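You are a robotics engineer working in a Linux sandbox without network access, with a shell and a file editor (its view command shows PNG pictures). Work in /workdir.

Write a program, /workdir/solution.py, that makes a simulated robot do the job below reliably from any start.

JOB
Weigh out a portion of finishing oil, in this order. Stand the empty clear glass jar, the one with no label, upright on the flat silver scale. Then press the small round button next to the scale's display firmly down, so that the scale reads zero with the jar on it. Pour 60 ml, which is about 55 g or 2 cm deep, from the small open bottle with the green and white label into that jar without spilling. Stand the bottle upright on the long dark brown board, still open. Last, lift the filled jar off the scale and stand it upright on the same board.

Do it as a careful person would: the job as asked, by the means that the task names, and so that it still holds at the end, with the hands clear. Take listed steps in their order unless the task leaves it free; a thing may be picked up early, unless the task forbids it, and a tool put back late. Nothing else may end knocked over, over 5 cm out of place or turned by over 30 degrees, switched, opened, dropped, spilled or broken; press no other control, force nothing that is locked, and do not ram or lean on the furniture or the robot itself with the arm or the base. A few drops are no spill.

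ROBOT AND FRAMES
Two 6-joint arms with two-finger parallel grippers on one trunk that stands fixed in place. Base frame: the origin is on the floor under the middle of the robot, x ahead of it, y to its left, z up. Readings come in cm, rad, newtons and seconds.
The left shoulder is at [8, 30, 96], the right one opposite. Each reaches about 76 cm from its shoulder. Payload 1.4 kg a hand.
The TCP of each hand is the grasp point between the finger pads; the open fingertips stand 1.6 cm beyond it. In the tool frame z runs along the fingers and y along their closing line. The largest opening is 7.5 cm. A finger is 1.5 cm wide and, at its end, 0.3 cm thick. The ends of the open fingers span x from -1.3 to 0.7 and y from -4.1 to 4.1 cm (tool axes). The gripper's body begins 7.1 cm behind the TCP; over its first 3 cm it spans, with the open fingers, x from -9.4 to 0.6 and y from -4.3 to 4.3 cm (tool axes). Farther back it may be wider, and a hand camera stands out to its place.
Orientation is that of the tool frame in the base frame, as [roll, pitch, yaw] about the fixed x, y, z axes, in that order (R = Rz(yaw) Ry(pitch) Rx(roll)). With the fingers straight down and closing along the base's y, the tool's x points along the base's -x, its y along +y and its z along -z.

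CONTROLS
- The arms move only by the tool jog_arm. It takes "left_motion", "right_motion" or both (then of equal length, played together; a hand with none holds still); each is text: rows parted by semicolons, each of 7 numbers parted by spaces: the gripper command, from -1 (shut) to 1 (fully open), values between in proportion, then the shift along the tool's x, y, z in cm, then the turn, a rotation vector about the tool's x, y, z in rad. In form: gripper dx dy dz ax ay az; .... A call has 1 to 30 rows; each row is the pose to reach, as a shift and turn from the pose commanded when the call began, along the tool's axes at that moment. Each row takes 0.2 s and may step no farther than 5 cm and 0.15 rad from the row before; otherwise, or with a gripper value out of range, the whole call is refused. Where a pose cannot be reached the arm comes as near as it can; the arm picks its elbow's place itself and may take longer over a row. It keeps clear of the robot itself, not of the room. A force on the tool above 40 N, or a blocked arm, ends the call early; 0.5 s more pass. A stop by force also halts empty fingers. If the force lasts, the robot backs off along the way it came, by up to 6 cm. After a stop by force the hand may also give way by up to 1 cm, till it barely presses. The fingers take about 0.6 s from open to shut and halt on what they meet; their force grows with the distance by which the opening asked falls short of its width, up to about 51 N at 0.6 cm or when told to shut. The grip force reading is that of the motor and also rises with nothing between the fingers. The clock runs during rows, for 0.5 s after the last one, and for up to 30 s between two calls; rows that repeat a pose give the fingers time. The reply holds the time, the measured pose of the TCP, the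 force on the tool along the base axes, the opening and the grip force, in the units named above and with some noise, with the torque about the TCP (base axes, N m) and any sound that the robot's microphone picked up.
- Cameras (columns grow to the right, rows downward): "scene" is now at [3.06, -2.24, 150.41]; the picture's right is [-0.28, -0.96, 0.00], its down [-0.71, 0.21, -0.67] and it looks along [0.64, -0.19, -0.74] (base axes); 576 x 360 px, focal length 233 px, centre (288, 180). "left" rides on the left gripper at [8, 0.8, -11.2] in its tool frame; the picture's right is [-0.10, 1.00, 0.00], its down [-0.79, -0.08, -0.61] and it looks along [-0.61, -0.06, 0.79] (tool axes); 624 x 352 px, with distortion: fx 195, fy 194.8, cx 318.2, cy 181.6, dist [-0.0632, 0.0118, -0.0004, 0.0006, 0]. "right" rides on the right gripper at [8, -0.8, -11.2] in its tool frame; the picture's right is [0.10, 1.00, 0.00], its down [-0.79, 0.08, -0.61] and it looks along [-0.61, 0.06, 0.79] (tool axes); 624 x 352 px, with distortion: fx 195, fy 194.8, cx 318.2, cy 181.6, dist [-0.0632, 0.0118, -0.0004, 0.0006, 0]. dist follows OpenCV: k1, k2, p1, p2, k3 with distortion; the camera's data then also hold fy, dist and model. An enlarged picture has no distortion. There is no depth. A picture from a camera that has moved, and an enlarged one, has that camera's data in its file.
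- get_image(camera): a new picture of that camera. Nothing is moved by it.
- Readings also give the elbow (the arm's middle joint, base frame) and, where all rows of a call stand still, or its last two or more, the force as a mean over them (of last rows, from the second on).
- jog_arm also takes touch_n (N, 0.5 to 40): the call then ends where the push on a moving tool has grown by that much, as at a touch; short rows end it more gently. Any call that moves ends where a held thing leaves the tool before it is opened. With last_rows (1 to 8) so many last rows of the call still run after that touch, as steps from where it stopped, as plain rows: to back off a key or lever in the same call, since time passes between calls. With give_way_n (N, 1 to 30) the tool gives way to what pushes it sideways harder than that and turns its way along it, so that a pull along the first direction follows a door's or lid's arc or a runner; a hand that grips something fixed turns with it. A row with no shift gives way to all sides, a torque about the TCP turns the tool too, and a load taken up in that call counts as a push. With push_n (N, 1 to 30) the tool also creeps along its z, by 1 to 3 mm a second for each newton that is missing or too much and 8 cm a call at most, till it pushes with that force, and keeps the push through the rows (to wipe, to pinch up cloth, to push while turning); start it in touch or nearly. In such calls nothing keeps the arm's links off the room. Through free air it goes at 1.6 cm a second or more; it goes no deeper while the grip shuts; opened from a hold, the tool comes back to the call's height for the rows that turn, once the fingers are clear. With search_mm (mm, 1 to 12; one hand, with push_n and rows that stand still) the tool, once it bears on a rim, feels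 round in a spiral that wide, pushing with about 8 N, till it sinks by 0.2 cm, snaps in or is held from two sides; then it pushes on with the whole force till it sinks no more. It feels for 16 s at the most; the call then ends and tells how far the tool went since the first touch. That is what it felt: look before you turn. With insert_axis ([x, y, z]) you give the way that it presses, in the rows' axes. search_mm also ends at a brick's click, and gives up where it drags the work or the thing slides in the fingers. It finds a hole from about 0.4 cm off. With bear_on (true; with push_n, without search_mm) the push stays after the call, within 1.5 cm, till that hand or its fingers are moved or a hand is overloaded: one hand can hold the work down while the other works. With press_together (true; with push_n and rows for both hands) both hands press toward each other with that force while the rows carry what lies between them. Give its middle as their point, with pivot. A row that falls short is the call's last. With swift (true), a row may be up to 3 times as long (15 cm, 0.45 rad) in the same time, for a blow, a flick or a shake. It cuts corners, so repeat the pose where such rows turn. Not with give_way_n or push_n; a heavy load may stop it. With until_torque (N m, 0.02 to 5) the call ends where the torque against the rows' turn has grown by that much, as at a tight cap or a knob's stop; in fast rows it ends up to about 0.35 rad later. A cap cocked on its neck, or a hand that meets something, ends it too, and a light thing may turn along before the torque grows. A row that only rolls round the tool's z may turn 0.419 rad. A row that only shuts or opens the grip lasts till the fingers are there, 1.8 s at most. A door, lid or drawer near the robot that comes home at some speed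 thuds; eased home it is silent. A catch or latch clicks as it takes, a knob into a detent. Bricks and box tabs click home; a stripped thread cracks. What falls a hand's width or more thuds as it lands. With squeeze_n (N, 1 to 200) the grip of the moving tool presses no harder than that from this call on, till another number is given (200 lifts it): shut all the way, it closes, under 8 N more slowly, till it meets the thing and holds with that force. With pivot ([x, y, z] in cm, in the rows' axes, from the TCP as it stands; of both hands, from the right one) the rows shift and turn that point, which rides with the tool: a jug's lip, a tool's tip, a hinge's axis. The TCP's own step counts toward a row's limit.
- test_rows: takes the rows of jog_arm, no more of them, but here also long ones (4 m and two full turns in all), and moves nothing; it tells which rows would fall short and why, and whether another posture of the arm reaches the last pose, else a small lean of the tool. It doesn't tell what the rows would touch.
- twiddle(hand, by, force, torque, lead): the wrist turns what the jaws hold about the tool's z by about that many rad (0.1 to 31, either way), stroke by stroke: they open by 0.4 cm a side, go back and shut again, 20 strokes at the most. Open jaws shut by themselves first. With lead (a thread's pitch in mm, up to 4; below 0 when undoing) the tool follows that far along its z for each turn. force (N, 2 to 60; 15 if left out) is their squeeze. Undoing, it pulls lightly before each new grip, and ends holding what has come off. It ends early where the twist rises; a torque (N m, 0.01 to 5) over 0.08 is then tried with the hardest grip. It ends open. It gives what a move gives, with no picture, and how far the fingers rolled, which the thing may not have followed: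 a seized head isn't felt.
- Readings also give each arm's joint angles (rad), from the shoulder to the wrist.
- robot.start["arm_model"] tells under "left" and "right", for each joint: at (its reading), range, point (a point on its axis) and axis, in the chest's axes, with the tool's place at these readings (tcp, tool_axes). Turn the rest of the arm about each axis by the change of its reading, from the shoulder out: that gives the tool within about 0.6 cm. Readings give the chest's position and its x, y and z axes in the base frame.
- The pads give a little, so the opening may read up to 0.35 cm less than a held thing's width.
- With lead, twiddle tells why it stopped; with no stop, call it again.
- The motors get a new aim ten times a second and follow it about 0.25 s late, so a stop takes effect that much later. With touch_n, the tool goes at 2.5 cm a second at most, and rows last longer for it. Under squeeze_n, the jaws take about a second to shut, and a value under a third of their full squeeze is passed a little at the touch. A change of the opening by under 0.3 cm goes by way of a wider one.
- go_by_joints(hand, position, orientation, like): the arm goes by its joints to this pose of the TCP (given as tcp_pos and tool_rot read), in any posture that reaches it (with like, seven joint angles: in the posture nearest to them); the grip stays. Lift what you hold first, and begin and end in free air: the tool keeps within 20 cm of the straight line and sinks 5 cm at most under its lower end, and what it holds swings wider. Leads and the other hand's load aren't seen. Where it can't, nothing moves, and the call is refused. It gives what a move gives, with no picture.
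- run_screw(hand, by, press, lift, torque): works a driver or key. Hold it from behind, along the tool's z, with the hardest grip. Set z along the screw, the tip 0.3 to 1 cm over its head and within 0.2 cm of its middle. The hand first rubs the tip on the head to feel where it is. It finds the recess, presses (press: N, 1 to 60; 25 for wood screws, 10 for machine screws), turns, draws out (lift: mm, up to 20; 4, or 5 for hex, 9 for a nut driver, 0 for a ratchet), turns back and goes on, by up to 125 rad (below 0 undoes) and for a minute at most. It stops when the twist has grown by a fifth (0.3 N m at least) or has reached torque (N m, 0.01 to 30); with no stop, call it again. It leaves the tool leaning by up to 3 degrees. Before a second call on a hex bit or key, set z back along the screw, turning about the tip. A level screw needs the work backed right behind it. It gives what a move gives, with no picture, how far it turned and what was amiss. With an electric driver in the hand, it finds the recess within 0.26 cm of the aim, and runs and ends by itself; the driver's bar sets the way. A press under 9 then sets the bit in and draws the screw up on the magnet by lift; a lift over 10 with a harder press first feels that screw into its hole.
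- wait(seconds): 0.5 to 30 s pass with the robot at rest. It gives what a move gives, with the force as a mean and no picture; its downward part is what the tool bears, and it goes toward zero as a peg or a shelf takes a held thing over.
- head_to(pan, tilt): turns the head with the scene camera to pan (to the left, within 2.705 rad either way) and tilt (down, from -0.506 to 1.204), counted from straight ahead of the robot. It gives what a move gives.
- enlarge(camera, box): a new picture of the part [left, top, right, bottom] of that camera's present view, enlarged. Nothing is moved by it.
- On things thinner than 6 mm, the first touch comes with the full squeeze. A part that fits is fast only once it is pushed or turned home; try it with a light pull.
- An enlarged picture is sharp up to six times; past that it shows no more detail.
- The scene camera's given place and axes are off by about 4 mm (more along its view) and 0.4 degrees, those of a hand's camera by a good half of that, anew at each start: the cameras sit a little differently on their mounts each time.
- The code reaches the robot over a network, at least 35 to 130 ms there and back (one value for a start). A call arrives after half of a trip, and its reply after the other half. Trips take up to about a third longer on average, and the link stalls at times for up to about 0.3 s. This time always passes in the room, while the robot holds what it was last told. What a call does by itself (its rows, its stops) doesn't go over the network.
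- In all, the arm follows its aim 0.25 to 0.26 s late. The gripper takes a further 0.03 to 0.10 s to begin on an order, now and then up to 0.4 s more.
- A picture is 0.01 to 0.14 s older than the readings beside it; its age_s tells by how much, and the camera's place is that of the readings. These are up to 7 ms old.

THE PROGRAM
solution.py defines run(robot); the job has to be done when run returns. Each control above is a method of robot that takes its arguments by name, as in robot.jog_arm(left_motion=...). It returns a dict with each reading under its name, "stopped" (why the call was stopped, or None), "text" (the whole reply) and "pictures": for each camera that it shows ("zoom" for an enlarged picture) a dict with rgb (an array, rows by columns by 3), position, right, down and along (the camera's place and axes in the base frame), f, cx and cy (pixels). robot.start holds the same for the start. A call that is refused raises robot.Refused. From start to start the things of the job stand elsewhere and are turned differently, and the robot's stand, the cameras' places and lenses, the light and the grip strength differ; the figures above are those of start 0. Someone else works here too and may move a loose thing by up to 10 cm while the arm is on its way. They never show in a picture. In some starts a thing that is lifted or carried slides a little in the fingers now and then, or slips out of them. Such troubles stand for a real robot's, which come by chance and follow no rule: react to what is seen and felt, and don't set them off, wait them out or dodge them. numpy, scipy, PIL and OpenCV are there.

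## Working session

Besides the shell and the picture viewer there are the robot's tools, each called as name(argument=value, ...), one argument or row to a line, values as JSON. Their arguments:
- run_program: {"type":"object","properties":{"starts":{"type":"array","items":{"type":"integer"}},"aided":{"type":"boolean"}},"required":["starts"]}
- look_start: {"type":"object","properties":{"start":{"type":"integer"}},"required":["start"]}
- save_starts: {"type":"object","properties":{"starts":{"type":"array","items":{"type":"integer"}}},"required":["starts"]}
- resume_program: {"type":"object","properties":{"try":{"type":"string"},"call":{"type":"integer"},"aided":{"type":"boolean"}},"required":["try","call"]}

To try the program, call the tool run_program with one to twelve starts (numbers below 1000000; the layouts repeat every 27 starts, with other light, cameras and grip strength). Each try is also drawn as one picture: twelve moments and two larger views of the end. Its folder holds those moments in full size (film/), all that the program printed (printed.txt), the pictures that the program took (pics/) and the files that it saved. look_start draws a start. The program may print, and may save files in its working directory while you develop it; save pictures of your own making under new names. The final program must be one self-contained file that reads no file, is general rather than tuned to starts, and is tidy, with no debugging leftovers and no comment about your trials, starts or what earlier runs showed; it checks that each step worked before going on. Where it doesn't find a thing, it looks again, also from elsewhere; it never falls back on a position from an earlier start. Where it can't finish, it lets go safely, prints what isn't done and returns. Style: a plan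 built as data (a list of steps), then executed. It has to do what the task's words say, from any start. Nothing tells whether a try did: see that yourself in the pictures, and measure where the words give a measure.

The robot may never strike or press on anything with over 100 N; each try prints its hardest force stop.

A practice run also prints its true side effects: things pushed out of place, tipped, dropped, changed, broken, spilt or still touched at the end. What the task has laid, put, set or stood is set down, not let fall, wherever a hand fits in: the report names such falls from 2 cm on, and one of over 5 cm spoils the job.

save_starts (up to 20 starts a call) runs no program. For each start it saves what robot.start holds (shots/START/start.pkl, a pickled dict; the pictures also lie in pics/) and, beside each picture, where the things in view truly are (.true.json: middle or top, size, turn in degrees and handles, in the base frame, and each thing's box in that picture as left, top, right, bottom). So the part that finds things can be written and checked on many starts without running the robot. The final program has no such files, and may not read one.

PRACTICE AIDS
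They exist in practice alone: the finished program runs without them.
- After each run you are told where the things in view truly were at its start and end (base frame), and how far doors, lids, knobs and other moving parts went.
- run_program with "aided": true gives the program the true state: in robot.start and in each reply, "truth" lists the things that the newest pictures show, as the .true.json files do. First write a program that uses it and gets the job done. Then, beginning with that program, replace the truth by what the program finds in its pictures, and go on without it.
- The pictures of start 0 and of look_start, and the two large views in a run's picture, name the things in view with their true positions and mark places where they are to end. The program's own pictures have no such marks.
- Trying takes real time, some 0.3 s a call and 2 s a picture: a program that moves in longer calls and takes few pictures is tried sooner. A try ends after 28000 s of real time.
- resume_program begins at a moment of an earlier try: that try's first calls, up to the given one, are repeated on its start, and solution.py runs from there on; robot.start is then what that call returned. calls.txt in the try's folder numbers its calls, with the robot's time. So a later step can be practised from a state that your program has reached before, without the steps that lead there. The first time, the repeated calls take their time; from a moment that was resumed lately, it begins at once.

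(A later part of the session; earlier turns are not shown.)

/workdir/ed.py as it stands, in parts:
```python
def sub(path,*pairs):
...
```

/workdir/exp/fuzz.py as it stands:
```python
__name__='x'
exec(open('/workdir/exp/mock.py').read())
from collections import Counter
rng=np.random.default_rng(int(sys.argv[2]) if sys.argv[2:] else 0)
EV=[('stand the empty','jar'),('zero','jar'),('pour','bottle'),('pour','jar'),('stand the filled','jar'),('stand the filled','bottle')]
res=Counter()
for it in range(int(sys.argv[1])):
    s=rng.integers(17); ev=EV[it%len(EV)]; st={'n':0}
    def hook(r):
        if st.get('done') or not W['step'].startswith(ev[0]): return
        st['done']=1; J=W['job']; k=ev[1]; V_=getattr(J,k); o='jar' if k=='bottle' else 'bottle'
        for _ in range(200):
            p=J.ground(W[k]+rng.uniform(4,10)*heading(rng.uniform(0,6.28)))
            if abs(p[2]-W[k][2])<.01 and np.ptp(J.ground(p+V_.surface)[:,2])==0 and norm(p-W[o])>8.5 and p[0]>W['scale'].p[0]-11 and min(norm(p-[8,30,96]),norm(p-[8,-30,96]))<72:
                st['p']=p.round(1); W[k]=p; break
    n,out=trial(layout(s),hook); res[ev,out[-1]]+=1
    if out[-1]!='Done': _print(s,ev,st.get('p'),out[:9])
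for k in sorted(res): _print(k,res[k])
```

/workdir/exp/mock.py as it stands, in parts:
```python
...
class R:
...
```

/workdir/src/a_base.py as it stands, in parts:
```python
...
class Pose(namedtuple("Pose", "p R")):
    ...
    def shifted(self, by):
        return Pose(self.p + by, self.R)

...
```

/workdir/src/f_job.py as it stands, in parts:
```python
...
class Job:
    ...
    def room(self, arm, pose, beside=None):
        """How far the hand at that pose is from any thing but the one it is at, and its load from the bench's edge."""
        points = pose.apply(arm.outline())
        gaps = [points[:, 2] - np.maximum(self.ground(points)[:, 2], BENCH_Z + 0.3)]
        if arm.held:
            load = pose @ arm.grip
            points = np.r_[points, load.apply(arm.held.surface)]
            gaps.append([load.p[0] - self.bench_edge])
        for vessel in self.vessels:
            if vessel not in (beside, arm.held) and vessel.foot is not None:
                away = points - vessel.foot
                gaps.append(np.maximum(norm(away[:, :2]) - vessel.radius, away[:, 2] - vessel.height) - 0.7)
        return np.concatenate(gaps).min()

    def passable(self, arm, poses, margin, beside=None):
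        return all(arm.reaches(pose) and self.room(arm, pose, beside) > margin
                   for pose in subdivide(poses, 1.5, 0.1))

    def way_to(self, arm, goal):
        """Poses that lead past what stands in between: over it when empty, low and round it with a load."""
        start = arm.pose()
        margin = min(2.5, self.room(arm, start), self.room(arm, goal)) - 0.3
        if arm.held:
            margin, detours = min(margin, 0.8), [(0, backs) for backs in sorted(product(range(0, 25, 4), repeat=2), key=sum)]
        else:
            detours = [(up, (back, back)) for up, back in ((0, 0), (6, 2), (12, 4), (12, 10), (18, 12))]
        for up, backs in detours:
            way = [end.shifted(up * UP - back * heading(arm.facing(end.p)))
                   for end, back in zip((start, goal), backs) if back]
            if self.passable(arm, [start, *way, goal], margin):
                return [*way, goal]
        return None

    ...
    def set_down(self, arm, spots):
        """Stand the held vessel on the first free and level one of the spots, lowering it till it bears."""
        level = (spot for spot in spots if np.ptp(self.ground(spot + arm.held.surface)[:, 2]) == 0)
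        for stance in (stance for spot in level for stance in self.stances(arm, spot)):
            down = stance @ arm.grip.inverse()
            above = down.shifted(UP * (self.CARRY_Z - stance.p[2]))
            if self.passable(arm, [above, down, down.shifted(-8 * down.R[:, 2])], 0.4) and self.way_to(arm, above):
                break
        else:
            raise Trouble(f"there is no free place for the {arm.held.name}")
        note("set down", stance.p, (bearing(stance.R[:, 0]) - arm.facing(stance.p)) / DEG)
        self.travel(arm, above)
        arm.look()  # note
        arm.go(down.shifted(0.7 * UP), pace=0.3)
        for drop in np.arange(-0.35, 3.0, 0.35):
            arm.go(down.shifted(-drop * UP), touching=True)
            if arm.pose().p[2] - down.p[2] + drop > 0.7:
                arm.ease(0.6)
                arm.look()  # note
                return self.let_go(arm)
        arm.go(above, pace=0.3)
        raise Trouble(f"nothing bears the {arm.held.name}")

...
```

```bash
cd /workdir && cat src/e_arm.py src/d_sense.py
```

```text
# ---------------------------------------------------------------- an arm

class Arm:
    """One arm with its gripper and camera. It takes and gives true poses, not those that it reads."""

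    # How far friction keeps each joint behind its order.
    DRAG = np.array([0.0025, 0.013, 0.006, 0.006, 0.0035, 0.0035])
    # Usual size of the errors: of the six joints, then shift, turn and stretch of the head's frame.
    ERROR_SIZES = np.repeat([0.015, 0.04, 0.8, 0.007, 0.01], [3, 3, 3, 3, 1])
    UNEXPLAINED = np.diag(np.repeat([0.1, 0.003], 3) ** 2)
    MIDDLE = np.array([60.0, 0.0, BENCH_Z])
    # In the tool's axes: the body with wrist and camera, and the corners of a shut finger.
    BODY = np.array([*product((0.6, -4.4, -9.4), (-4.3, 0, 4.3), (-7.1, -10)),
                     *product((-0.9, -7.9), (-3.5, 3.5), (-14, -18, -22, -26)),
                     *product((6.7, 9.3), (-2, 2), (-11.2,))])
    FINGER = np.array([*product((0.7, -1.3), (0.35,), (1.6,)), *product((0.7, -3.5), (1.9,), (-3,)),
                       *product((0.7, -2.5, -5.6, -8.8), (0.7, 2.55), (-5, -7))])

    def __init__(self, link, hand):
        self.link, self.hand, self.side = link, hand, SIDE[hand]
        self.kinematics = Kinematics(self.side)
        self.errors, self.doubt = np.zeros(13), np.eye(13)
        self.sense, self.jaws = np.zeros(6), 1.0
        self.held, self.grip = None, None
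        self.order = self.order_for(self.joints())
        self.whole = View(link.robot.start["pictures"][hand])
        self.mount = self.order.inverse() @ self.whole.pose
        self.rest = Pose(np.array([37.0, 52 * self.side, 110]), aim(35 * DEG * self.side, 35 * DEG))

    def reading(self, name):
        return self.link.readings[f"{self.hand}_{name}"]

    def joints(self):
        axes = Rotation.from_euler("xyz", self.reading("tool_rot")).as_matrix()
        return self.kinematics.inverse(Pose(np.array(self.reading("tcp_pos")), axes))

    def pose(self, part=standing([0, 0, 0]), errors=None):
        """Where the tool, or a part given in its axes, is now."""
        e = self.ERROR_SIZES * (self.errors if errors is None else errors)
        p, axes = self.kinematics.forward(self.joints() + e[:6]) @ part
        return Pose(self.MIDDLE + e[6:9], rot(e[9:12])) @ Pose((p - self.MIDDLE) * (1 + e[12]), axes)

    def joints_for(self, pose):
        e = self.ERROR_SIZES * self.errors
        p, axes = Pose(self.MIDDLE + e[6:9], rot(e[9:12])).inverse() @ pose
        return self.kinematics.inverse(Pose(self.MIDDLE + p / (1 + e[12]), axes)) - e[:6]

    def reaches(self, pose):
        return self.kinematics.allows(self.joints_for(pose))

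    def holds(self):
        """Whether the fingers stand as far apart as they should on what they have taken."""
        return abs(self.reading("gripper_width") - self.held.grip_width) < 0.45

    def outline(self):
        half = self.held.grip_width / 2 if self.held else 1.88 * (self.jaws + 1)
        finger = self.FINGER + [0, half, 0]
        return np.r_[self.BODY, finger, finger * [1, -1, 1]]

    def facing(self, point):
        return bearing(point - self.kinematics.root)

    def order_for(self, q):
        """The pose to order so that the soft, dragging joints come to rest at q."""
        weight = self.held.weight if self.held else 0.0
        return self.kinematics.forward(q + self.sense * self.DRAG + self.kinematics.sag(q, weight))

    def play(self, orders, **options):
        rows = subdivide([self.order, *orders], 4.5, 0.13)
        for first in range(0, len(rows), 30):
            back, part = self.order.inverse(), rows[first:first + 30]
            numbers = [(self.jaws, *(back @ row).p, *rot_vector((back @ row).R)) for row in part]
            text = "; ".join(" ".join(f"{v:.4f}" for v in row) for row in numbers)
            reply = self.link.call("jog_arm", **{f"{self.hand}_motion": text}, **options)
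            self.order = part[-1]
            why = reply["stopped"] or next((key for key in reply if "out of reach" in key), None)
            if why:
                self.sense = np.zeros(6)
                self.order = self.order_for(self.joints())
                raise Trouble(f"the {self.hand} arm was stopped: {why}")

    def go(self, *poses, pace=1.0, touching=False):
        """Move through the poses. Unless it is touching something, what it falls short is made up next time."""
        path = [self.pose()] + subdivide([self.pose(), *poses], 3.0 * pace, 0.11 * pace)
        if not touching:
            path[-1:] = subdivide(path[-2:], 0.8 * pace, 0.03 * pace)
        q, orders = self.joints(), []
        for wanted in map(self.joints_for, path[1:]):
            moving = np.abs(wanted - q) > 0.2 * self.DRAG
            self.sense = np.where(moving, np.sign(wanted - q), self.sense)
            q = np.where(moving, wanted, q)
            orders.append(self.order_for(wanted))
        self.play(orders + orders[-1:])
        note("go", self.hand, poses[-1].p, "off", self.pose().p - poses[-1].p, poses[-1].change_to(self.pose())[3:] / DEG, "w", self.reading("gripper_width"), "F", self.reading("wrist_force"))
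        if not touching:
            self.order = self.order_for(self.joints())
        if self.held and not self.holds():
            raise Trouble(f"the {self.held.name} has slipped out of the fingers")

    def settle(self, pose, within):
        """Go on correcting until the tool is that near to the pose along each of its axes."""
        for _ in range(6):
            if np.all(np.abs(pose.local(self.pose().p)) < within):
                return
            self.go(pose, pace=0.3)

    def set_jaws(self, value, **options):
        self.jaws = value
        self.play([self.order] * 6, **options)

    def ease(self, by):
        """Take back that much of an order to go down, so as to press less."""
        self.play([self.order.shifted(by * UP)] * 2)

    def look(self, toward=None, factor=1.0):
        """A picture from the hand's camera; an enlarged one if a point to look toward is given."""
        self.whole.pose = self.pose(self.mount)
        if toward is None:
            view = self.link.picture(self.hand)
        else:
            view = self.link.enlarged(self.hand, self.whole, self.whole.project(toward), factor)
        view.pose = self.whole.pose
        return view

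    def take_bearings(self, bench):
        """Learn the errors of the readings from a look at the bench; tells whether that worked."""
        view = self.look()
        slopes = linearise(lambda e: view.pose.change_to(self.pose(self.mount, e)), self.errors)[1]
        before = slopes @ self.doubt @ slopes.T + self.UNEXPLAINED
        found = bench.register(view, before)
        if found:
            gain = self.doubt @ slopes.T @ np.linalg.inv(before)
            self.errors = self.errors + gain @ found[0]
            self.doubt = self.doubt - gain @ (before - found[1]) @ gain.T
        return bool(found)

    def find_fingertips(self):
        """Correct the camera's place on the hand by the outline of the open fingers."""
        view = self.look()
        view.pose = self.mount
        grey = blur(np.maximum(view.log.mean(2), self.whole.log.mean(2)), 0.7)
        grey = np.exp(np.minimum(grey, np.percentile(grey, 45)))
        z = np.linspace(-1.0, 1.2, 8)
        edge = np.r_[np.c_[0.6 + 0 * z, 4.32 - 0.18 * z, z], np.c_[0.68 * z - 1.8, 3.76 + 0 * z, z],
                     [[0.6, 3.86, 1.46]] * 3]
        outward = 0.08 * np.repeat([[0, 1, 0], [0, -1, 0], [0, 0, 2]], [8, 8, 3], 0)
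        edge, outward = (np.r_[a, a * [1, -1, 1]] for a in (edge, outward))
        shifts = np.array(list(product(spread(0.7, 0.04), spread(0.7, 0.04), spread(0.7, 0.1)))) @ view.pose.R.T
        light, dark = (pick(grey, view.project(edge + s * outward - shifts[:, None])).mean(1) for s in (1, -1))
        shift = shifts[np.argmax(light - dark)]
        note("fingertips", self.hand, shift, np.max(light - dark))
        self.mount = self.mount.shifted(shift)


# ---------------------------------------------------------------- the robot's senses

class Link:
    """The robot's controls, with its newest readings."""

    def __init__(self, robot):
        self.robot, self.readings = robot, robot.start

    def call(self, control, **arguments):
        try:
            reply = getattr(self.robot, control)(**arguments)
        except self.robot.Refused as refusal:
            raise Trouble(f"{control} was refused: {refusal}") from refusal
        if "left_tcp_pos" in reply:
            self.readings = reply
        return reply

    def picture(self, camera):
        return View(self.call("get_image", camera=camera)["pictures"][camera])

    def enlarged(self, camera, whole, pixel, factor):
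        size = np.round(whole.size / factor)
        corner = np.round(np.clip(pixel - size / 2, 0, whole.size - size))
        box = [int(v) for v in (*corner, *(corner + size))]
        return View(self.call("enlarge", camera=camera, box=box)["pictures"]["zoom"])


class Head:
    PAN, TILT, SURVEY_FOCAL = -0.1, 0.85, 880.0

    def __init__(self, link):
        self.link, self.whole = link, None

    def turn_to_bench(self):
        self.link.call("head_to", pan=self.PAN, tilt=self.TILT)
        self.link.call("wait", seconds=0.5)
        self.whole = self.link.picture("scene")

    def close_up(self, point, width=36.0):
        factor = self.whole.size[0] / (width * self.whole.pixels_per_cm(point))
        return self.link.enlarged("scene", self.whole, self.whole.project(point), min(factor, 6))

    def survey(self):
        """One large sharp view of the bench, joined from six enlarged pictures."""
        factor = self.SURVEY_FOCAL / self.whole.focal[0]
        tiles = [self.link.enlarged("scene", self.whole, self.whole.centre + np.array(at) / factor, factor)
                 for at in product((-564, 564, 0), (-174, 174))]
        joined = copy(tiles[0])
        joined.size = np.array([1660, 700])
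        joined.centre, joined.focal = joined.size / 2, np.full(2, self.SURVEY_FOCAL)
        rays = (np.stack(np.meshgrid(*map(np.arange, joined.size)), -1) - joined.centre) / joined.focal
        joined.log = mosaic(tiles, joined.pose.apply(80 * np.insert(rays, 2, 1, -1)))[0]
        return joined


class BenchGrain:
    """The pattern of the bench top as the head saw it; it tells where a hand's camera really is."""

    CELL, HALF = 0.15, 13

    def __init__(self, survey):
        self.points = plane([66, -3, BENCH_Z], 38, 66, self.CELL)
        self.grain = self.pattern(survey, survey.shows(self.points))[0]

    def pattern(self, view, usable):
        image = view.sample(self.points)
        grey, green = 0.7 * image[..., 2] + 0.3 * image[..., 1], blur(image[..., 1], 1.5)
        if usable.any():
            usable = usable & (green > np.percentile(green[usable], 75) - 0.27)
        mask = usable.astype(np.float32)
        fine, coarse = (blur(grey * mask, s) / (blur(mask, s) + 1e-4) for s in (1.3, 6))
        return np.clip(fine - coarse, -0.08, 0.08) * mask, mask

    def matches(self, view, reach):
        """Points of the bench, and the pixels at which the view shows them."""
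        rays = self.points - view.pose.p
        sharp = norm(rays) ** 2 < 0.8 * view.focal[0] * np.abs(rays[..., 2])
        grain, mask = self.pattern(view, view.shows(self.points) & sharp)
        half, wide = self.HALF, self.HALF + reach
        whole = cv2.blur(mask, (2 * half + 1,) * 2)[wide:-wide:11, wide:-wide:11] > 0.93
        true, seen = [], []
        for i, j in np.argwhere(whole) * 11 + wide:
            fit = cv2.matchTemplate(self.grain[i - wide:i + wide + 1, j - wide:j + wide + 1],
                                    grain[i - half:i + half + 1, j - half:j + half + 1], cv2.TM_CCOEFF_NORMED)
            _, best, _, (col, row) = cv2.minMaxLoc(fit)
            if best > 0.5 and 0 < row < 2 * reach and 0 < col < 2 * reach:
                before, after = fit[[row - 1, row], [col, col - 1]], fit[[row + 1, row], [col, col + 1]]
                peak = np.array([row, col]) + 0.5 * (before - after) / (before + after - 2 * best - 1e-6)
                true.append(self.points[i, j] - self.CELL * np.append(peak - reach, 0))
                seen.append(self.points[i, j])
        return np.reshape(true, (-1, 3)), view.project(np.reshape(seen, (-1, 3)))

    def register(self, view, doubt):
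        """The shift and turn of the camera that fit the grain, and their covariance; or None.

        doubt is their covariance before the picture.
        """
        trial, root = copy(view), np.linalg.cholesky(doubt)
        chance, x = np.random.default_rng(0), np.zeros(6)

        def moved(by):
            trial.pose = view.pose.nudged(root @ by)
            return trial

        for reach, limit in ((30, 3.0), (10, 1.5), (5, 1.0)):
            points, pixels = self.matches(moved(x), reach)
            if len(points) < 12:
                return None
            miss, slopes = linearise(lambda by: moved(by).project(points) - pixels, x)
            drawn = chance.integers(len(points), size=(600, 3))
            a, b = slopes[drawn].reshape(-1, 6, 6), miss[drawn].reshape(-1, 6, 1)
            steps = -np.linalg.solve(a.mT @ a + np.eye(6), a.mT @ b + x[:, None])[..., 0]
            agree = norm(miss + np.einsum("mij,nj->nmi", slopes, steps)) < limit
            x = x + steps[agree.sum(1).argmax()]
            for _ in range(6):
                miss, slopes = linearise(lambda by: moved(by).project(points) - pixels, x)
                weights = 1 / (1 + (norm(miss) / limit) ** 2) ** 2
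                firmness = np.einsum("m,mij,mik->jk", weights, slopes, slopes) + np.eye(6)
                x = x - np.linalg.solve(firmness, np.einsum("m,mij,mi->j", weights, slopes, miss) + x)
        fitting = np.sum(norm(miss) < 0.6)
        note("register", len(points), fitting, np.median(norm(miss)).round(2), "chi", norm(x).round(1), (root @ x)[:3], (root @ x)[3:] / DEG)
        if fitting < max(15, 0.5 * len(points)) or norm(x) > 6:
            return None
        return root @ x, root @ np.linalg.inv(firmness) @ root.T
```

```bash
cd /workdir && cat src/a_base.py src/b_find.py src/c_display.py; cat build.py ed.py; cat exp/fuzz2.py
```

```text
"""Weigh out a portion of finishing oil.

Lengths are in cm, angles in rad. Every place is given as the head camera sees it; each hand is
tied to that frame by matching its own pictures with the grain of the bench top.
"""
from collections import namedtuple
from copy import copy
from itertools import product

import cv2
import numpy as np
from scipy.spatial.transform import Rotation

DEG = np.pi / 180
UP = np.array([0.0, 0.0, 1.0])
SIDE = {"left": 1, "right": -1}

PORTION_G = 55
JAR_WEIGHT, BOTTLE_WEIGHT = 1.35, 2.0  # newtons, before pouring
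BENCH_Z = 88.0
SCALE_SIZE = (22.0, 17.0, 1.8)
BOARD_SIZE = (32.0, 9.8, 1.2)
# Parts of the scale, from the middle of its top: x away from the display, y to the left.
PAN_AT = np.array([1.8, 0.0, 0.0])
BUTTON_AT = np.array([-8.6, -5.5, 0.3])
DISPLAY_AT = np.array([-8.5, 0.0, 0.0])


class Trouble(Exception):
    """A step did not work out; it may be tried again."""


# ---------------------------------------------------------------- geometry

def rot(vector):
    return cv2.Rodrigues(np.asarray(vector, float))[0]


def rot_vector(matrix):
    return Rotation.from_matrix(matrix).as_rotvec()


def norm(v):
    return np.linalg.norm(v, axis=-1)


def unit(v):
    return v / norm(v)[..., None]


def heading(angle):
    return np.array([np.cos(angle), np.sin(angle), 0.0])


def bearing(v):
    return np.arctan2(v[1], v[0])


def aim(azimuth, dip):
    """Tool axes with the fingers pointing along azimuth, dip below level, and closing level."""
    return rot(UP * azimuth) @ rot([0, np.pi / 2 + dip, 0])


def spread(half, step):
    n = int(round(half / step))
    return np.arange(-n, n + 1) * step


def plane(middle, half_x, half_y, step):
    """A level grid of points, laid out like a picture from above with +x at the top."""
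    x, y = np.meshgrid(-spread(half_x, step), -spread(half_y, step), indexing="ij")
    return np.stack([x, y, 0 * x], -1) + middle


def arc(radius, height, first=-180, last=180, count=24):
    a = (first + (np.arange(count) + 0.5) * (last - first) / count) * DEG
    return np.stack([radius * np.cos(a), radius * np.sin(a), height + 0 * a], -1)


class Pose(namedtuple("Pose", "p R")):
    def __matmul__(self, other):
        return Pose(self.p + self.R @ other.p, self.R @ other.R)

    def inverse(self):
        return Pose(-self.R.T @ self.p, self.R.T)

    def apply(self, points):
        return np.asarray(points, float) @ self.R.T + self.p

    def local(self, points):
        return (np.asarray(points, float) - self.p) @ self.R

    def shifted(self, by):
        return Pose(self.p + by, self.R)

    def nudged(self, change):
        """The pose after a shift and a turn, given as six numbers."""
        return Pose(self.p + change[:3], rot(change[3:]) @ self.R)

    def change_to(self, other):
        return np.r_[other.p - self.p, rot_vector(other.R @ self.R.T)]


def standing(p, yaw=0.0):
    return Pose(np.array(p, float), rot(UP * yaw))


def subdivide(poses, shift, turn):
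    """The poses along a broken line, after its first, no farther apart than shift and turn."""
    out = []
    for a, b in zip(poses, poses[1:]):
        change = a.change_to(b)
        n = int(max(norm(change[:3]) / shift, norm(change[3:]) / turn)) + 1
        out += [a.nudged(change * (i + 1) / n) for i in range(n)]
    return out


def linearise(function, x):
    """A function's value at x, and its slopes along the last axis."""
    value = function(x)
    return value, np.stack([(function(x + 1e-3 * e) - value) / 1e-3 for e in np.eye(len(x))], -1)


class Kinematics:
    """Closed-form kinematics of one arm: swing, shoulder, elbow, wrist pitch, wrist yaw, roll."""

    STUB, UPPER, FORE, WRIST = 2.0, 26.4, 25.24, 7.41
    TOOL = np.array([4.39, 0.0, 16.63])
    LOW = np.array([-1.5, -1.0, 0.32, -1.2, -1.4, -2.0])
    HIGH = np.array([1.5, 1.95, 2.65, 1.7, 1.4, 2.0])
    STIFFNESS = np.array([80.0, 80.0, 80.0, 40.0, 10.0, 10.0]) * 100

    def __init__(self, side):
        self.root = np.array([6.0, 30.0 * side, 96.0])

    def chain(self, q):
        """Shoulder, elbow and the two wrist points."""
        out, ahead = [], heading(q[0])
        at = self.root + self.STUB * ahead
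        for length, angle in zip((0, self.UPPER, self.FORE, self.WRIST), np.cumsum([0, *q[1:4]])):
            at = at + length * (np.sin(angle) * ahead + np.cos(angle) * UP)
            out.append(at)
        return out

    def forward(self, q):
        axes = rot(UP * q[0]) @ rot([0, sum(q[1:4]), 0]) @ rot([q[4], 0, 0]) @ rot(UP * q[5])
        return Pose(self.chain(q)[3] + axes @ self.TOOL, axes)

    def inverse(self, pose):
        """Joint angles for a pose; beyond the reach, those of the stretched arm."""
        wrist = pose.apply(-self.TOOL) - self.root
        swing = bearing(wrist)
        m = rot(-UP * swing) @ pose.R
        pitch = np.arctan2(m[0, 2], m[2, 2]) % (2 * np.pi)
        out = norm(wrist[:2]) - self.STUB - self.WRIST * np.sin(pitch)
        up = wrist[2] - self.WRIST * np.cos(pitch)
        a, b = self.UPPER, self.FORE
        elbow = np.arccos(np.clip((out * out + up * up - a * a - b * b) / (2 * a * b), -1, 1))
        shoulder = np.arctan2(out, up) - np.arctan2(b * np.sin(elbow), a + b * np.cos(elbow))
        return np.array([swing, shoulder, elbow, pitch - shoulder - elbow,
                         -np.arcsin(np.clip(m[1, 2], -1, 1)), np.arctan2(m[1, 0], m[1, 1])])

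    def allows(self, q):
        return bool(np.all(q > self.LOW) and np.all(q < self.HIGH))

    def sag(self, q, weight):
        """How far each joint has to be driven ahead to bear a weight (N) at the TCP."""
        tool, points = self.forward(q), self.chain(q)
        across = heading(q[0] + np.pi / 2)
        axes = [UP, across, across, across, (tool.R @ rot(-UP * q[5]))[:, 0], tool.R[:, 2]]
        levers = tool.p - np.array([self.root, *points, points[3]])
        return np.sum(np.cross(levers, weight * UP) * axes, 1) / self.STIFFNESS


# ---------------------------------------------------------------- pictures

def blur(image, sigma):
    return cv2.GaussianBlur(image, (0, 0), sigma)


def disc(radius):
    size = 2 * int(radius) + 1
    return cv2.getStructuringElement(cv2.MORPH_ELLIPSE, (size, size))


def pick(image, pixels):
    pixels = np.clip(pixels, -1e4, 1e4).astype(np.float32)
    return cv2.remap(image, pixels, None, cv2.INTER_LINEAR, borderMode=cv2.BORDER_REPLICATE)


class View:
    """A picture together with its camera."""

    def __init__(self, picture):
        self.log = np.log(np.asarray(picture["rgb"], np.float32) + 12)
        u, _, vt = np.linalg.svd(np.stack([picture[k] for k in ("right", "down", "along")], 1))
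        self.pose = Pose(np.array(picture["position"], float), u @ vt)
        self.focal = np.array([picture["f"], picture.get("fy", picture["f"])], float)
        self.centre = np.array([picture["cx"], picture["cy"]]) - 0.5
        self.size = np.array(self.log.shape[1::-1])
        self.distortion = picture.get("dist")

    def project(self, points):
        local = self.pose.local(points)
        depth = np.maximum(local[..., 2], 0.1)
        x, y = local[..., 0] / depth, local[..., 1] / depth
        if self.distortion is not None:
            k1, k2, p1, p2, k3 = self.distortion
            r = x * x + y * y
            gain = 1 + r * (k1 + r * (k2 + r * k3))
            x, y = (x * gain + 2 * p1 * x * y + p2 * (r + 2 * x * x),
                    y * gain + p1 * (r + 2 * y * y) + 2 * p2 * x * y)
        return np.stack([x, y], -1) * self.focal + self.centre

    def shows(self, points):
        uv = self.project(points)
        return np.all((uv >= 0) & (uv <= self.size - 1), -1)

    def sample(self, points):
        """The picture at a two-dimensional array of points in space."""
        return pick(self.log, self.project(points))

    def pixels_per_cm(self, point):
        return self.focal[0] / max(self.pose.local(point)[2], 5.0)


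def mosaic(views, points):
    """Several views laid onto a grid of points, and the mask of what they cover."""
    image = np.zeros(points.shape, np.float32)
    seen = np.zeros(points.shape[:2], bool)
    for view in views:
        inside = view.shows(points)
        image[inside] = view.sample(points)[inside]
        seen |= inside
    return image, seen


# ---------------------------------------------------------------- finding flat things

MAP_CELL = 0.4


def from_above(view, height):
    """A level grid over the bench, and its colours against that of the bench top; black where unseen."""
    points = plane([63, 0, BENCH_Z + height], 40, 56, MAP_CELL)
    image, seen = blur(view.sample(points), 0.8), view.shows(points)
    bright = seen & (image[..., 1] >= np.median(image[seen][:, 1]))
    return points, np.where(seen[..., None], image - np.median(image[bright], 0), -9)


def bench_colour(tint):
    return (tint[..., 1] > -0.3) & (tint[..., 2] - tint[..., 0] < 0.04)


def scale_colour(tint):
    blue = tint[..., 2] - tint[..., 0]
    return (blue > 0.11) & (blue < 0.6) & (tint[..., 1] > -0.9)


def board_colour(tint):
    red = tint[..., 0] - tint[..., 1]
    return (tint[..., 1] < -0.3) & (red > 0.08) & (red < 0.45) & (tint[..., 1] > tint[..., 2] + 0.03)


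def find_bench_edge(view):
    """How far ahead the bench top begins."""
    points, tint = from_above(view, 0)
    return points[np.argmax(np.cumsum(bench_colour(tint).mean(1) - 0.25)), 0, 0]


def fit_rectangle(view, pose, size):
    """Move a rectangle onto the colour edges near its sides."""
    offsets = spread(1.2, 0.04)
    feet, normals = [], []
    for axis, sign in product((0, 1), (1, -1)):
        for along in np.linspace(-0.38, 0.38, 14) * size[1 - axis]:
            normals.append(sign * np.eye(3)[axis])
            feet.append(normals[-1] * size[axis] / 2 + along * np.eye(3)[1 - axis])
    feet, normals = np.array(feet), np.array(normals)
    lines = feet[:, None] + offsets[:, None] * normals[:, None]
    strips = [view.sample(pose.apply(lines + s * np.cross(UP, normals)[:, None]))
              for s in spread(0.02 * min(size[:2]), 0.01 * min(size[:2]))]
    slope = np.gradient(cv2.blur(np.mean(strips, 0), (3, 1)), axis=1)
    found = offsets[np.argmax(norm(slope - 0.75 * slope.mean(-1, keepdims=True)), 1)]
    design = np.c_[normals[:, :2], np.cross(feet, normals)[:, 2], np.abs(normals[:, :2])]
    weights = np.ones(len(found))
    for width in (0.5, 0.3, 0.2, 0.1, 0.1, 0.1):
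        x = np.linalg.lstsq(design * weights[:, None], found * weights, rcond=None)[0]
        miss = design @ x - found
        weights = 1 / (1 + (miss / width) ** 2)
    return pose @ standing([x[0], x[1], 0], x[2])


class Slab:
    """A flat box on the bench; its pose is that of the middle of its top."""

    def __init__(self, name, size, colour):
        self.name, self.size, self.colour = name, np.array(size), colour
        self.pose = None

    def find(self, view, bench_edge):
        """Take the pose from a picture; tells whether it shows the slab."""
        points, tint = from_above(view, self.size[2])
        mask = self.colour(tint) * np.where(points[..., 0] > bench_edge, 1.0, 0.2)
        half = norm(self.size[:2]) / 2 + 2
        stencil, best, rough = plane(np.zeros(3), half, half, MAP_CELL), 0.5, None
        for yaw in spread(60 * DEG, 3 * DEG):
            beyond = np.max(np.abs(stencil @ rot(UP * yaw))[..., :2] - self.size[:2] / 2, -1)
            inside, border = beyond < 0, (beyond > 0) & (beyond < 1.5)
            score = cv2.filter2D(mask, -1, inside / inside.sum() - 0.5 * border / border.sum(),
                                 borderType=cv2.BORDER_CONSTANT)
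            if score.max() > best:
                best, rough = score.max(), standing(points.reshape(-1, 3)[score.argmax()], yaw)
        if rough:
            self.pose = fit_rectangle(view, rough, self.size)
            note("slab", self.name, best, self.pose.p, bearing(self.pose.R[:, 0]) / DEG)
        return bool(rough)

    def covers(self, points):
        return np.all(np.abs(self.pose.local(points)[..., :2]) < self.size[:2] / 2, -1)

    def lies_still(self, view):
        """Whether hardly any bare bench shows at its known place."""
        points, tint = from_above(view, self.size[2])
        note("bare", self.name, np.mean(bench_colour(tint)[self.covers(points)]))
        return np.mean(bench_colour(tint)[self.covers(points)]) < 0.2


def find_button(view, near):
    """The top of the dark round button within 2 cm of a place, or None."""
    cell = 0.04
    points = plane(near, 3.4, 3.4, cell)
    grey = cv2.morphologyEx(view.sample(points).mean(2), cv2.MORPH_OPEN, disc(0.3 / cell))
    spot = -(norm(plane(np.zeros(3), 1.4, 1.4, cell)) < 0.92).astype(np.float32)
    _, best, _, (col, row) = cv2.minMaxLoc(cv2.matchTemplate(grey, spot, cv2.TM_CCOEFF_NORMED))
    note("button", best)
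    return points[row + len(spot) // 2, col + len(spot) // 2] if best > 0.75 else None


# ---------------------------------------------------------------- finding round things

def flank(radius, low, high):
    return np.array([[0.0, radius, z] for z in np.linspace(low, high, 8)])


def both_sides(*marks):
    return [(cue, curve * [1, side, 1]) for cue, curve in marks for side in (1, -1)]


def cue_strength(image, pixels, cue, gap):
    """How much each row of pixels runs along a dark line, along an edge or over oil, from 0 to 1."""
    on = pick(image, pixels)
    if cue == "oil":
        value = (on[..., 0] - on[..., 1:].mean(-1) - 0.26) / 0.2
    else:
        across = gap * unit(np.gradient(pixels, axis=1)[..., ::-1] * [1, -1] + 1e-6)
        one, other = pick(image, pixels + across), pick(image, pixels - across)
        if cue == "line":
            value = (np.minimum(one[..., 1], other[..., 1]) - on[..., 1]) / 0.3
        else:
            value = norm(one - other) / 0.6
    return np.clip(value, 0, 1).mean(1)


class Vessel:
    """A round container. Its parts are given from the middle of its foot, z along the axis.

    outline: pairs of radius and height.
    marks: the cues by which a picture shows it, each on a curve, with x toward the camera.
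    grips: how far past the axis, how high and how steeply (degrees) to hold it, the best first.
    lookouts: likewise, the poses from which the hand looks at it on the way there.
    """

    def __init__(self, name, outline, marks, sure, weight, grips, lookouts, grip_width):
        self.name, self.marks, self.sure, self.weight, self.grip_width = name, marks, sure, weight, grip_width
        self.grips, self.lookouts = ([Pose(np.array([deep, 0, high]), aim(0, dip * DEG)) for deep, high, dip in poses]
                                     for poses in (grips, lookouts))
        self.radius, self.height = np.max(outline, 0)
        self.surface = np.concatenate([arc(r, z, count=16) for r, z in outline])
        self.foot = None

    def scores(self, view, feet, soft=0.05):
        """How well the picture shows the vessel upright at each of these places, from 0 to 1."""
        scale = view.pixels_per_cm(feet.mean(0))
        image, totals = blur(view.log, max(0.6, soft * scale)), []
        for some in np.array_split(feet, len(feet) // 4000 + 1):
            side = unit(np.cross(UP, view.pose.p - some))
            frames = np.stack([np.cross(side, UP), side, UP + 0 * side], 1)
            values = [cue_strength(image, view.project(some[:, None] + curve @ frames), cue, (0.2 + soft) * scale)
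                      for cue, curve in self.marks]
            totals.append(np.exp(np.mean(np.log(np.array(values) + 0.01), 0)))
        return np.concatenate(totals)

    def search(self, view, feet):
        """Where the upright vessel's foot is, near one of the given places; None if it is not there.

        At its known place, a fainter likeness will do.
        """
        feet = feet[view.shows(feet + UP) & view.shows(feet + UP * self.height * 0.8)]
        if not len(feet):
            return None
        rough = self.scores(view, feet, soft=0.12)
        best, place = 0.0, None
        for _ in range(5):
            peak = feet[rough.argmax()]
            rough[norm(feet - peak) < 0.7] = 0
            close = plane(peak, 0.44, 0.44, 0.04).reshape(-1, 3)
            fine = self.scores(view, close)
            if fine.max() > best:
                best, place = fine.max(), close[fine.argmax()]
        note("search", self.name, place, best)
        expected = self.foot is not None and norm(place - self.foot) < 1.0
        return place if best > self.sure * (0.75 if expected else 1) else None


JAR_NECK = [("line", arc(3.45, 6.3, 0, 105, 10)), ("line", arc(3.6, 5.45, 35, 90, 8))]
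EMPTY_JAR = both_sides(*JAR_NECK, ("line", arc(3.4, 0.85, 35, 70, 6)))
FILLED_JAR = both_sides(*JAR_NECK, ("oil", arc(3.3, 1.7, 0, 70, 6)))


def make_jar():
    outline = [(3.4, 0.0), (3.7, 1.0), (3.7, 3.0), (3.7, 4.7), (3.55, 6.4)]
    grips = [(-0.3, 5.95, dip) for dip in (35, 30, 26, 23, 20)]
    return Vessel("jar", outline, EMPTY_JAR, sure=0.45, weight=JAR_WEIGHT, grips=grips,
                  lookouts=[(-10.5, 11.0, 40), (-6.0, 9.5, 32)], grip_width=7.05)


def make_bottle():
    marks = both_sides(("line", arc(1.42, 14.15, 0, 60, 6)), ("line", arc(1.42, 14.15, 60, 150, 6)),
                       ("edge", flank(2.8, 1.5, 9.0))) + [("oil", arc(2.5, 1.6, -60, 60, 10))]
    outline = [(2.8, z) for z in (0, 2.5, 5, 7.5, 9, 10.3)]
    outline += [(2.45, 11.5), (1.9, 12.7), (1.55, 14.0), (1.2, 15.0), (1.2, 15.8)]
    grips = [(0.5, 7.9, 20), (0.5, 7.9, 27), (0.2, 8.6, 14), (-0.2, 9.3, 9)]
    return Vessel("bottle", outline, marks, sure=0.55, weight=BOTTLE_WEIGHT, grips=grips,
                  lookouts=[(-9.0, 12.5, 20), (-5.5, 8.6, 20)], grip_width=5.4)


# ---------------------------------------------------------------- reading the display

GLYPHS = """
..-+--.. ...--... ...---.. ..-++-.. ....---. .------. ...---.. ------+- ..-++-.. ..----.. .-+#+-++
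.+####+. .-###-.. .+####+. .+####+. ...-###. -######- .-####+. +######+ .#####+. .+####+. -#######
-##--##- -####-.. -##++##- +##-+##- ...####. -##----. .##++##- --+++##+ +##--##+ -##++##- +##..###
+#+..+#+ ++-##-.. -#+..+#+ -+-..##+ ..+###+. -##..... -##..+-. ....-##. +##..##+ +#+..##+ ##+..+##
+#+..+#+ ...##-.. .....##+ ....-##- .-#+-##. -##+#+-. +#+-+-.. ....##-. -##--##- +#+..+#+ ##+..+##
##+..+#+ ...##-.. ....+##. ..-###-. .##--##. +######- +######. ...+#+.. .+####+. -##--##+ ##+..+##
+#+..+#+ ...##-.. ...###-. ..-####- +#-.-#+. -++--##+ +##--##- ...##-.. -##++##- .######+ +##--###
+#+..+#+ ...##-.. .-###-.. .....+#+ ##+++##+ .....+## +#+..+#+ ..+##... +#+..+#+ ..-+-+#+ -#######
-#+..##+ ...##-.. .##+.... +#+..+## ######## ++-..+#+ +##..+#+ ..##+... ##+..+## .-+..##- .-++-+##
-##++##. ---##+-. +##++++- +##++##+ --..+##. +##++##- -##++##- .-##-... +##--##+ -##++##. -++..##+
.+####-. +######+ +######+ .+#####. ....-##. .+####+. .+####+. .-##-... .#####+. .+####-. -######-
..-+-... ------+. -------- ..----.. .....--. ..-+--.. ..----.. ..-+.... ...---.. ..---... .-+#++-.
"""


def read_grams(view, display):
    """The number on the display at that pose, or None where it is not plainly legible."""
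    cell, pitch = 0.14 / 3, 25
    grey = blur(view.sample(display.apply(plane(np.zeros(3), 1.9, 5.0, cell)))[..., 1], 1.0)
    words = GLYPHS.split()
    fits = []
    for i in range(11):
        ink = np.array([[".-+#".index(c) for c in word] for word in words[i::11]], np.float32)
        fits.append(cv2.matchTemplate(grey, cv2.resize(-ink, None, fx=3, fy=3), cv2.TM_CCOEFF_NORMED))
    fits = np.array(fits)
    fits[10, :, :fits.shape[2] // 2] = 0
    _, best, _, (col, row) = cv2.minMaxLoc(fits[10])
    note("g", round(best, 2), col, row)
    if best < 0.7:
        return None
    digits = ""
    for place in col - 38 - pitch * np.arange(3):
        scores = fits[:10, max(row - 11, 0):max(row - 3, 1), max(place - 4, 0):place + 7].max((1, 2))
        note("digit", scores.argmax(), np.sort(scores)[-2:])
        if scores.max() < 0.72:
            break
        digits = str(scores.argmax()) + digits
    return int(digits) if digits else None


import glob,sys,re
src=''.join(open(f).read() for f in sorted(glob.glob('/workdir/src/*.py')))
if sys.argv[1:]==['final']:
    src=''.join(l for l in src.splitlines(True) if not re.match(r'\s*note\(',l) and not l.rstrip().endswith('# note'))
else:
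    src+='''

import pickle, traceback
np.set_printoptions(precision=2,suppress=True,linewidth=200)
_n=[0]
def note(*a):
    with open('dbg.txt','a') as f: print(_n[0],*[round(float(x),2) if isinstance(x,(float,np.floating)) else x for x in a],file=f)
class _Spy:
    def __init__(s,r):
        s._r=r; s.start=r.start; s.Refused=r.Refused
        with open('log.pkl','ab') as f: pickle.dump((0,'start',{},r.start),f)
    def __getattr__(s,name):
        def call(**kw):
            r=getattr(s._r,name)(**kw); _n[0]+=1
            with open('log.pkl','ab') as f: pickle.dump((_n[0],name,kw,r),f)
            if r.get('heard'): note('HEARD',r['heard'])
            return r
        return call
_run=run
def run(robot):
    try: _run(_Spy(robot))
    except Exception:
        note(traceback.format_exc()); print(traceback.format_exc().splitlines()[-1])
'''
open('/workdir/solution.py','w').write(src)
def sub(path,*pairs):
    s=open(path).read()
    for a,b in zip(pairs[::2],pairs[1::2]):
        if isinstance(a,tuple):
            i=s.index(a[0]); j=s.index(a[1],i); s=s[:i]+b+s[j:]
        else:
            assert s.count(a)==1,(a,s.count(a)); s=s.replace(a,b)
    open(path,'w').write(s)
__name__='x'
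exec(open('/workdir/exp/mock.py').read())
from collections import Counter
rng=np.random.default_rng(1); res=Counter(); U=rng.uniform
def gap(P,size,p): return norm(np.maximum(np.abs(P.local(p)[:2])-np.array(size[:2])/2,0))
while sum(res.values())<int(sys.argv[1]):
    pan=np.array([rng.choice([53.3,58.3,63.3,63.3])+U(-1,1),rng.choice([-6,-11,-16])+U(-1,1),89.8])
    l=dict(scale=standing(pan-PAN_AT),jar=pan+[U(-9,7),U(-27,-14),-1.8],bottle=pan+[U(-11,9),U(12,20),-1.8],board=standing(pan+[U(-5,13),U(25,32),-.6],U(-15,15)*DEG))
    if min(gap(l['board'],BOARD_SIZE,l['bottle']),gap(l['scale'],SCALE_SIZE,l['bottle']))<3.8 or gap(l['scale'],SCALE_SIZE,l['jar'])<4.7: continue
    n,out=trial(l); res[out[-1]+str(any('!' in o for o in out))]+=1
    if any('!' in o for o in out): _print(pan[:2].round(1),'jar',l['jar'][:2].round(1),'bot',l['bottle'][:2].round(1),'board',l['board'].p[:2].round(1),round(bearing(l['board'].R[:,0])/DEG),*out[2:7],out[-1])
_print(res)
```

```bash
cd /workdir && python3 - <<'E'
from ed import sub
sub('src/f_job.py',
'''        """How far the hand at that pose is from any thing but the one it is at, and its load from the bench's edge."""
''','''        """How far the hand and its load are from other things at that pose, and the load from the bench's edge.

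        beside is a vessel that is left out, as the hand comes to it or leaves it.
        """
''',
'''        if arm.held:
            load = pose @ arm.grip''','''        if arm.held not in (None, beside):
            load = pose @ arm.grip''',
'''            if self.passable(arm, [above, down, down.shifted(-8 * down.R[:, 2])], 0.4) and self.way_to(arm, above):
''','''            if (self.passable(arm, [above, down], 0.4) and self.way_to(arm, above)
                    and self.passable(arm, [down, down.shifted(-8 * down.R[:, 2])], 0.4, arm.held)):
''',
'''            margin, detours = min(margin, 0.8), [(0, backs) for backs in sorted(product(range(0, 25, 4), repeat=2), key=sum)]
''','''            margin = min(margin, 0.8)
            detours = [(0, backs) for backs in sorted(product(range(0, 25, 4), repeat=2), key=sum)]
''')
E
python3 build.py && (time python3 exp/fuzz2.py 400) 2>&1 | tail -12
```

```text
Counter({'DoneFalse': 400})

real	3m4.407s
user	3m3.576s
sys	0m0.634s
```

```bash
cd /workdir && (time python3 exp/fuzz.py 300 7) 2>&1 | tail -8
```

```text
(('stand the empty', 'jar'), 'Done') 50
(('stand the filled', 'bottle'), 'Done') 50
(('stand the filled', 'jar'), 'Done') 50
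(('zero', 'jar'), 'Done') 50

real	2m33.889s
user	2m33.243s
sys	0m0.566s
```

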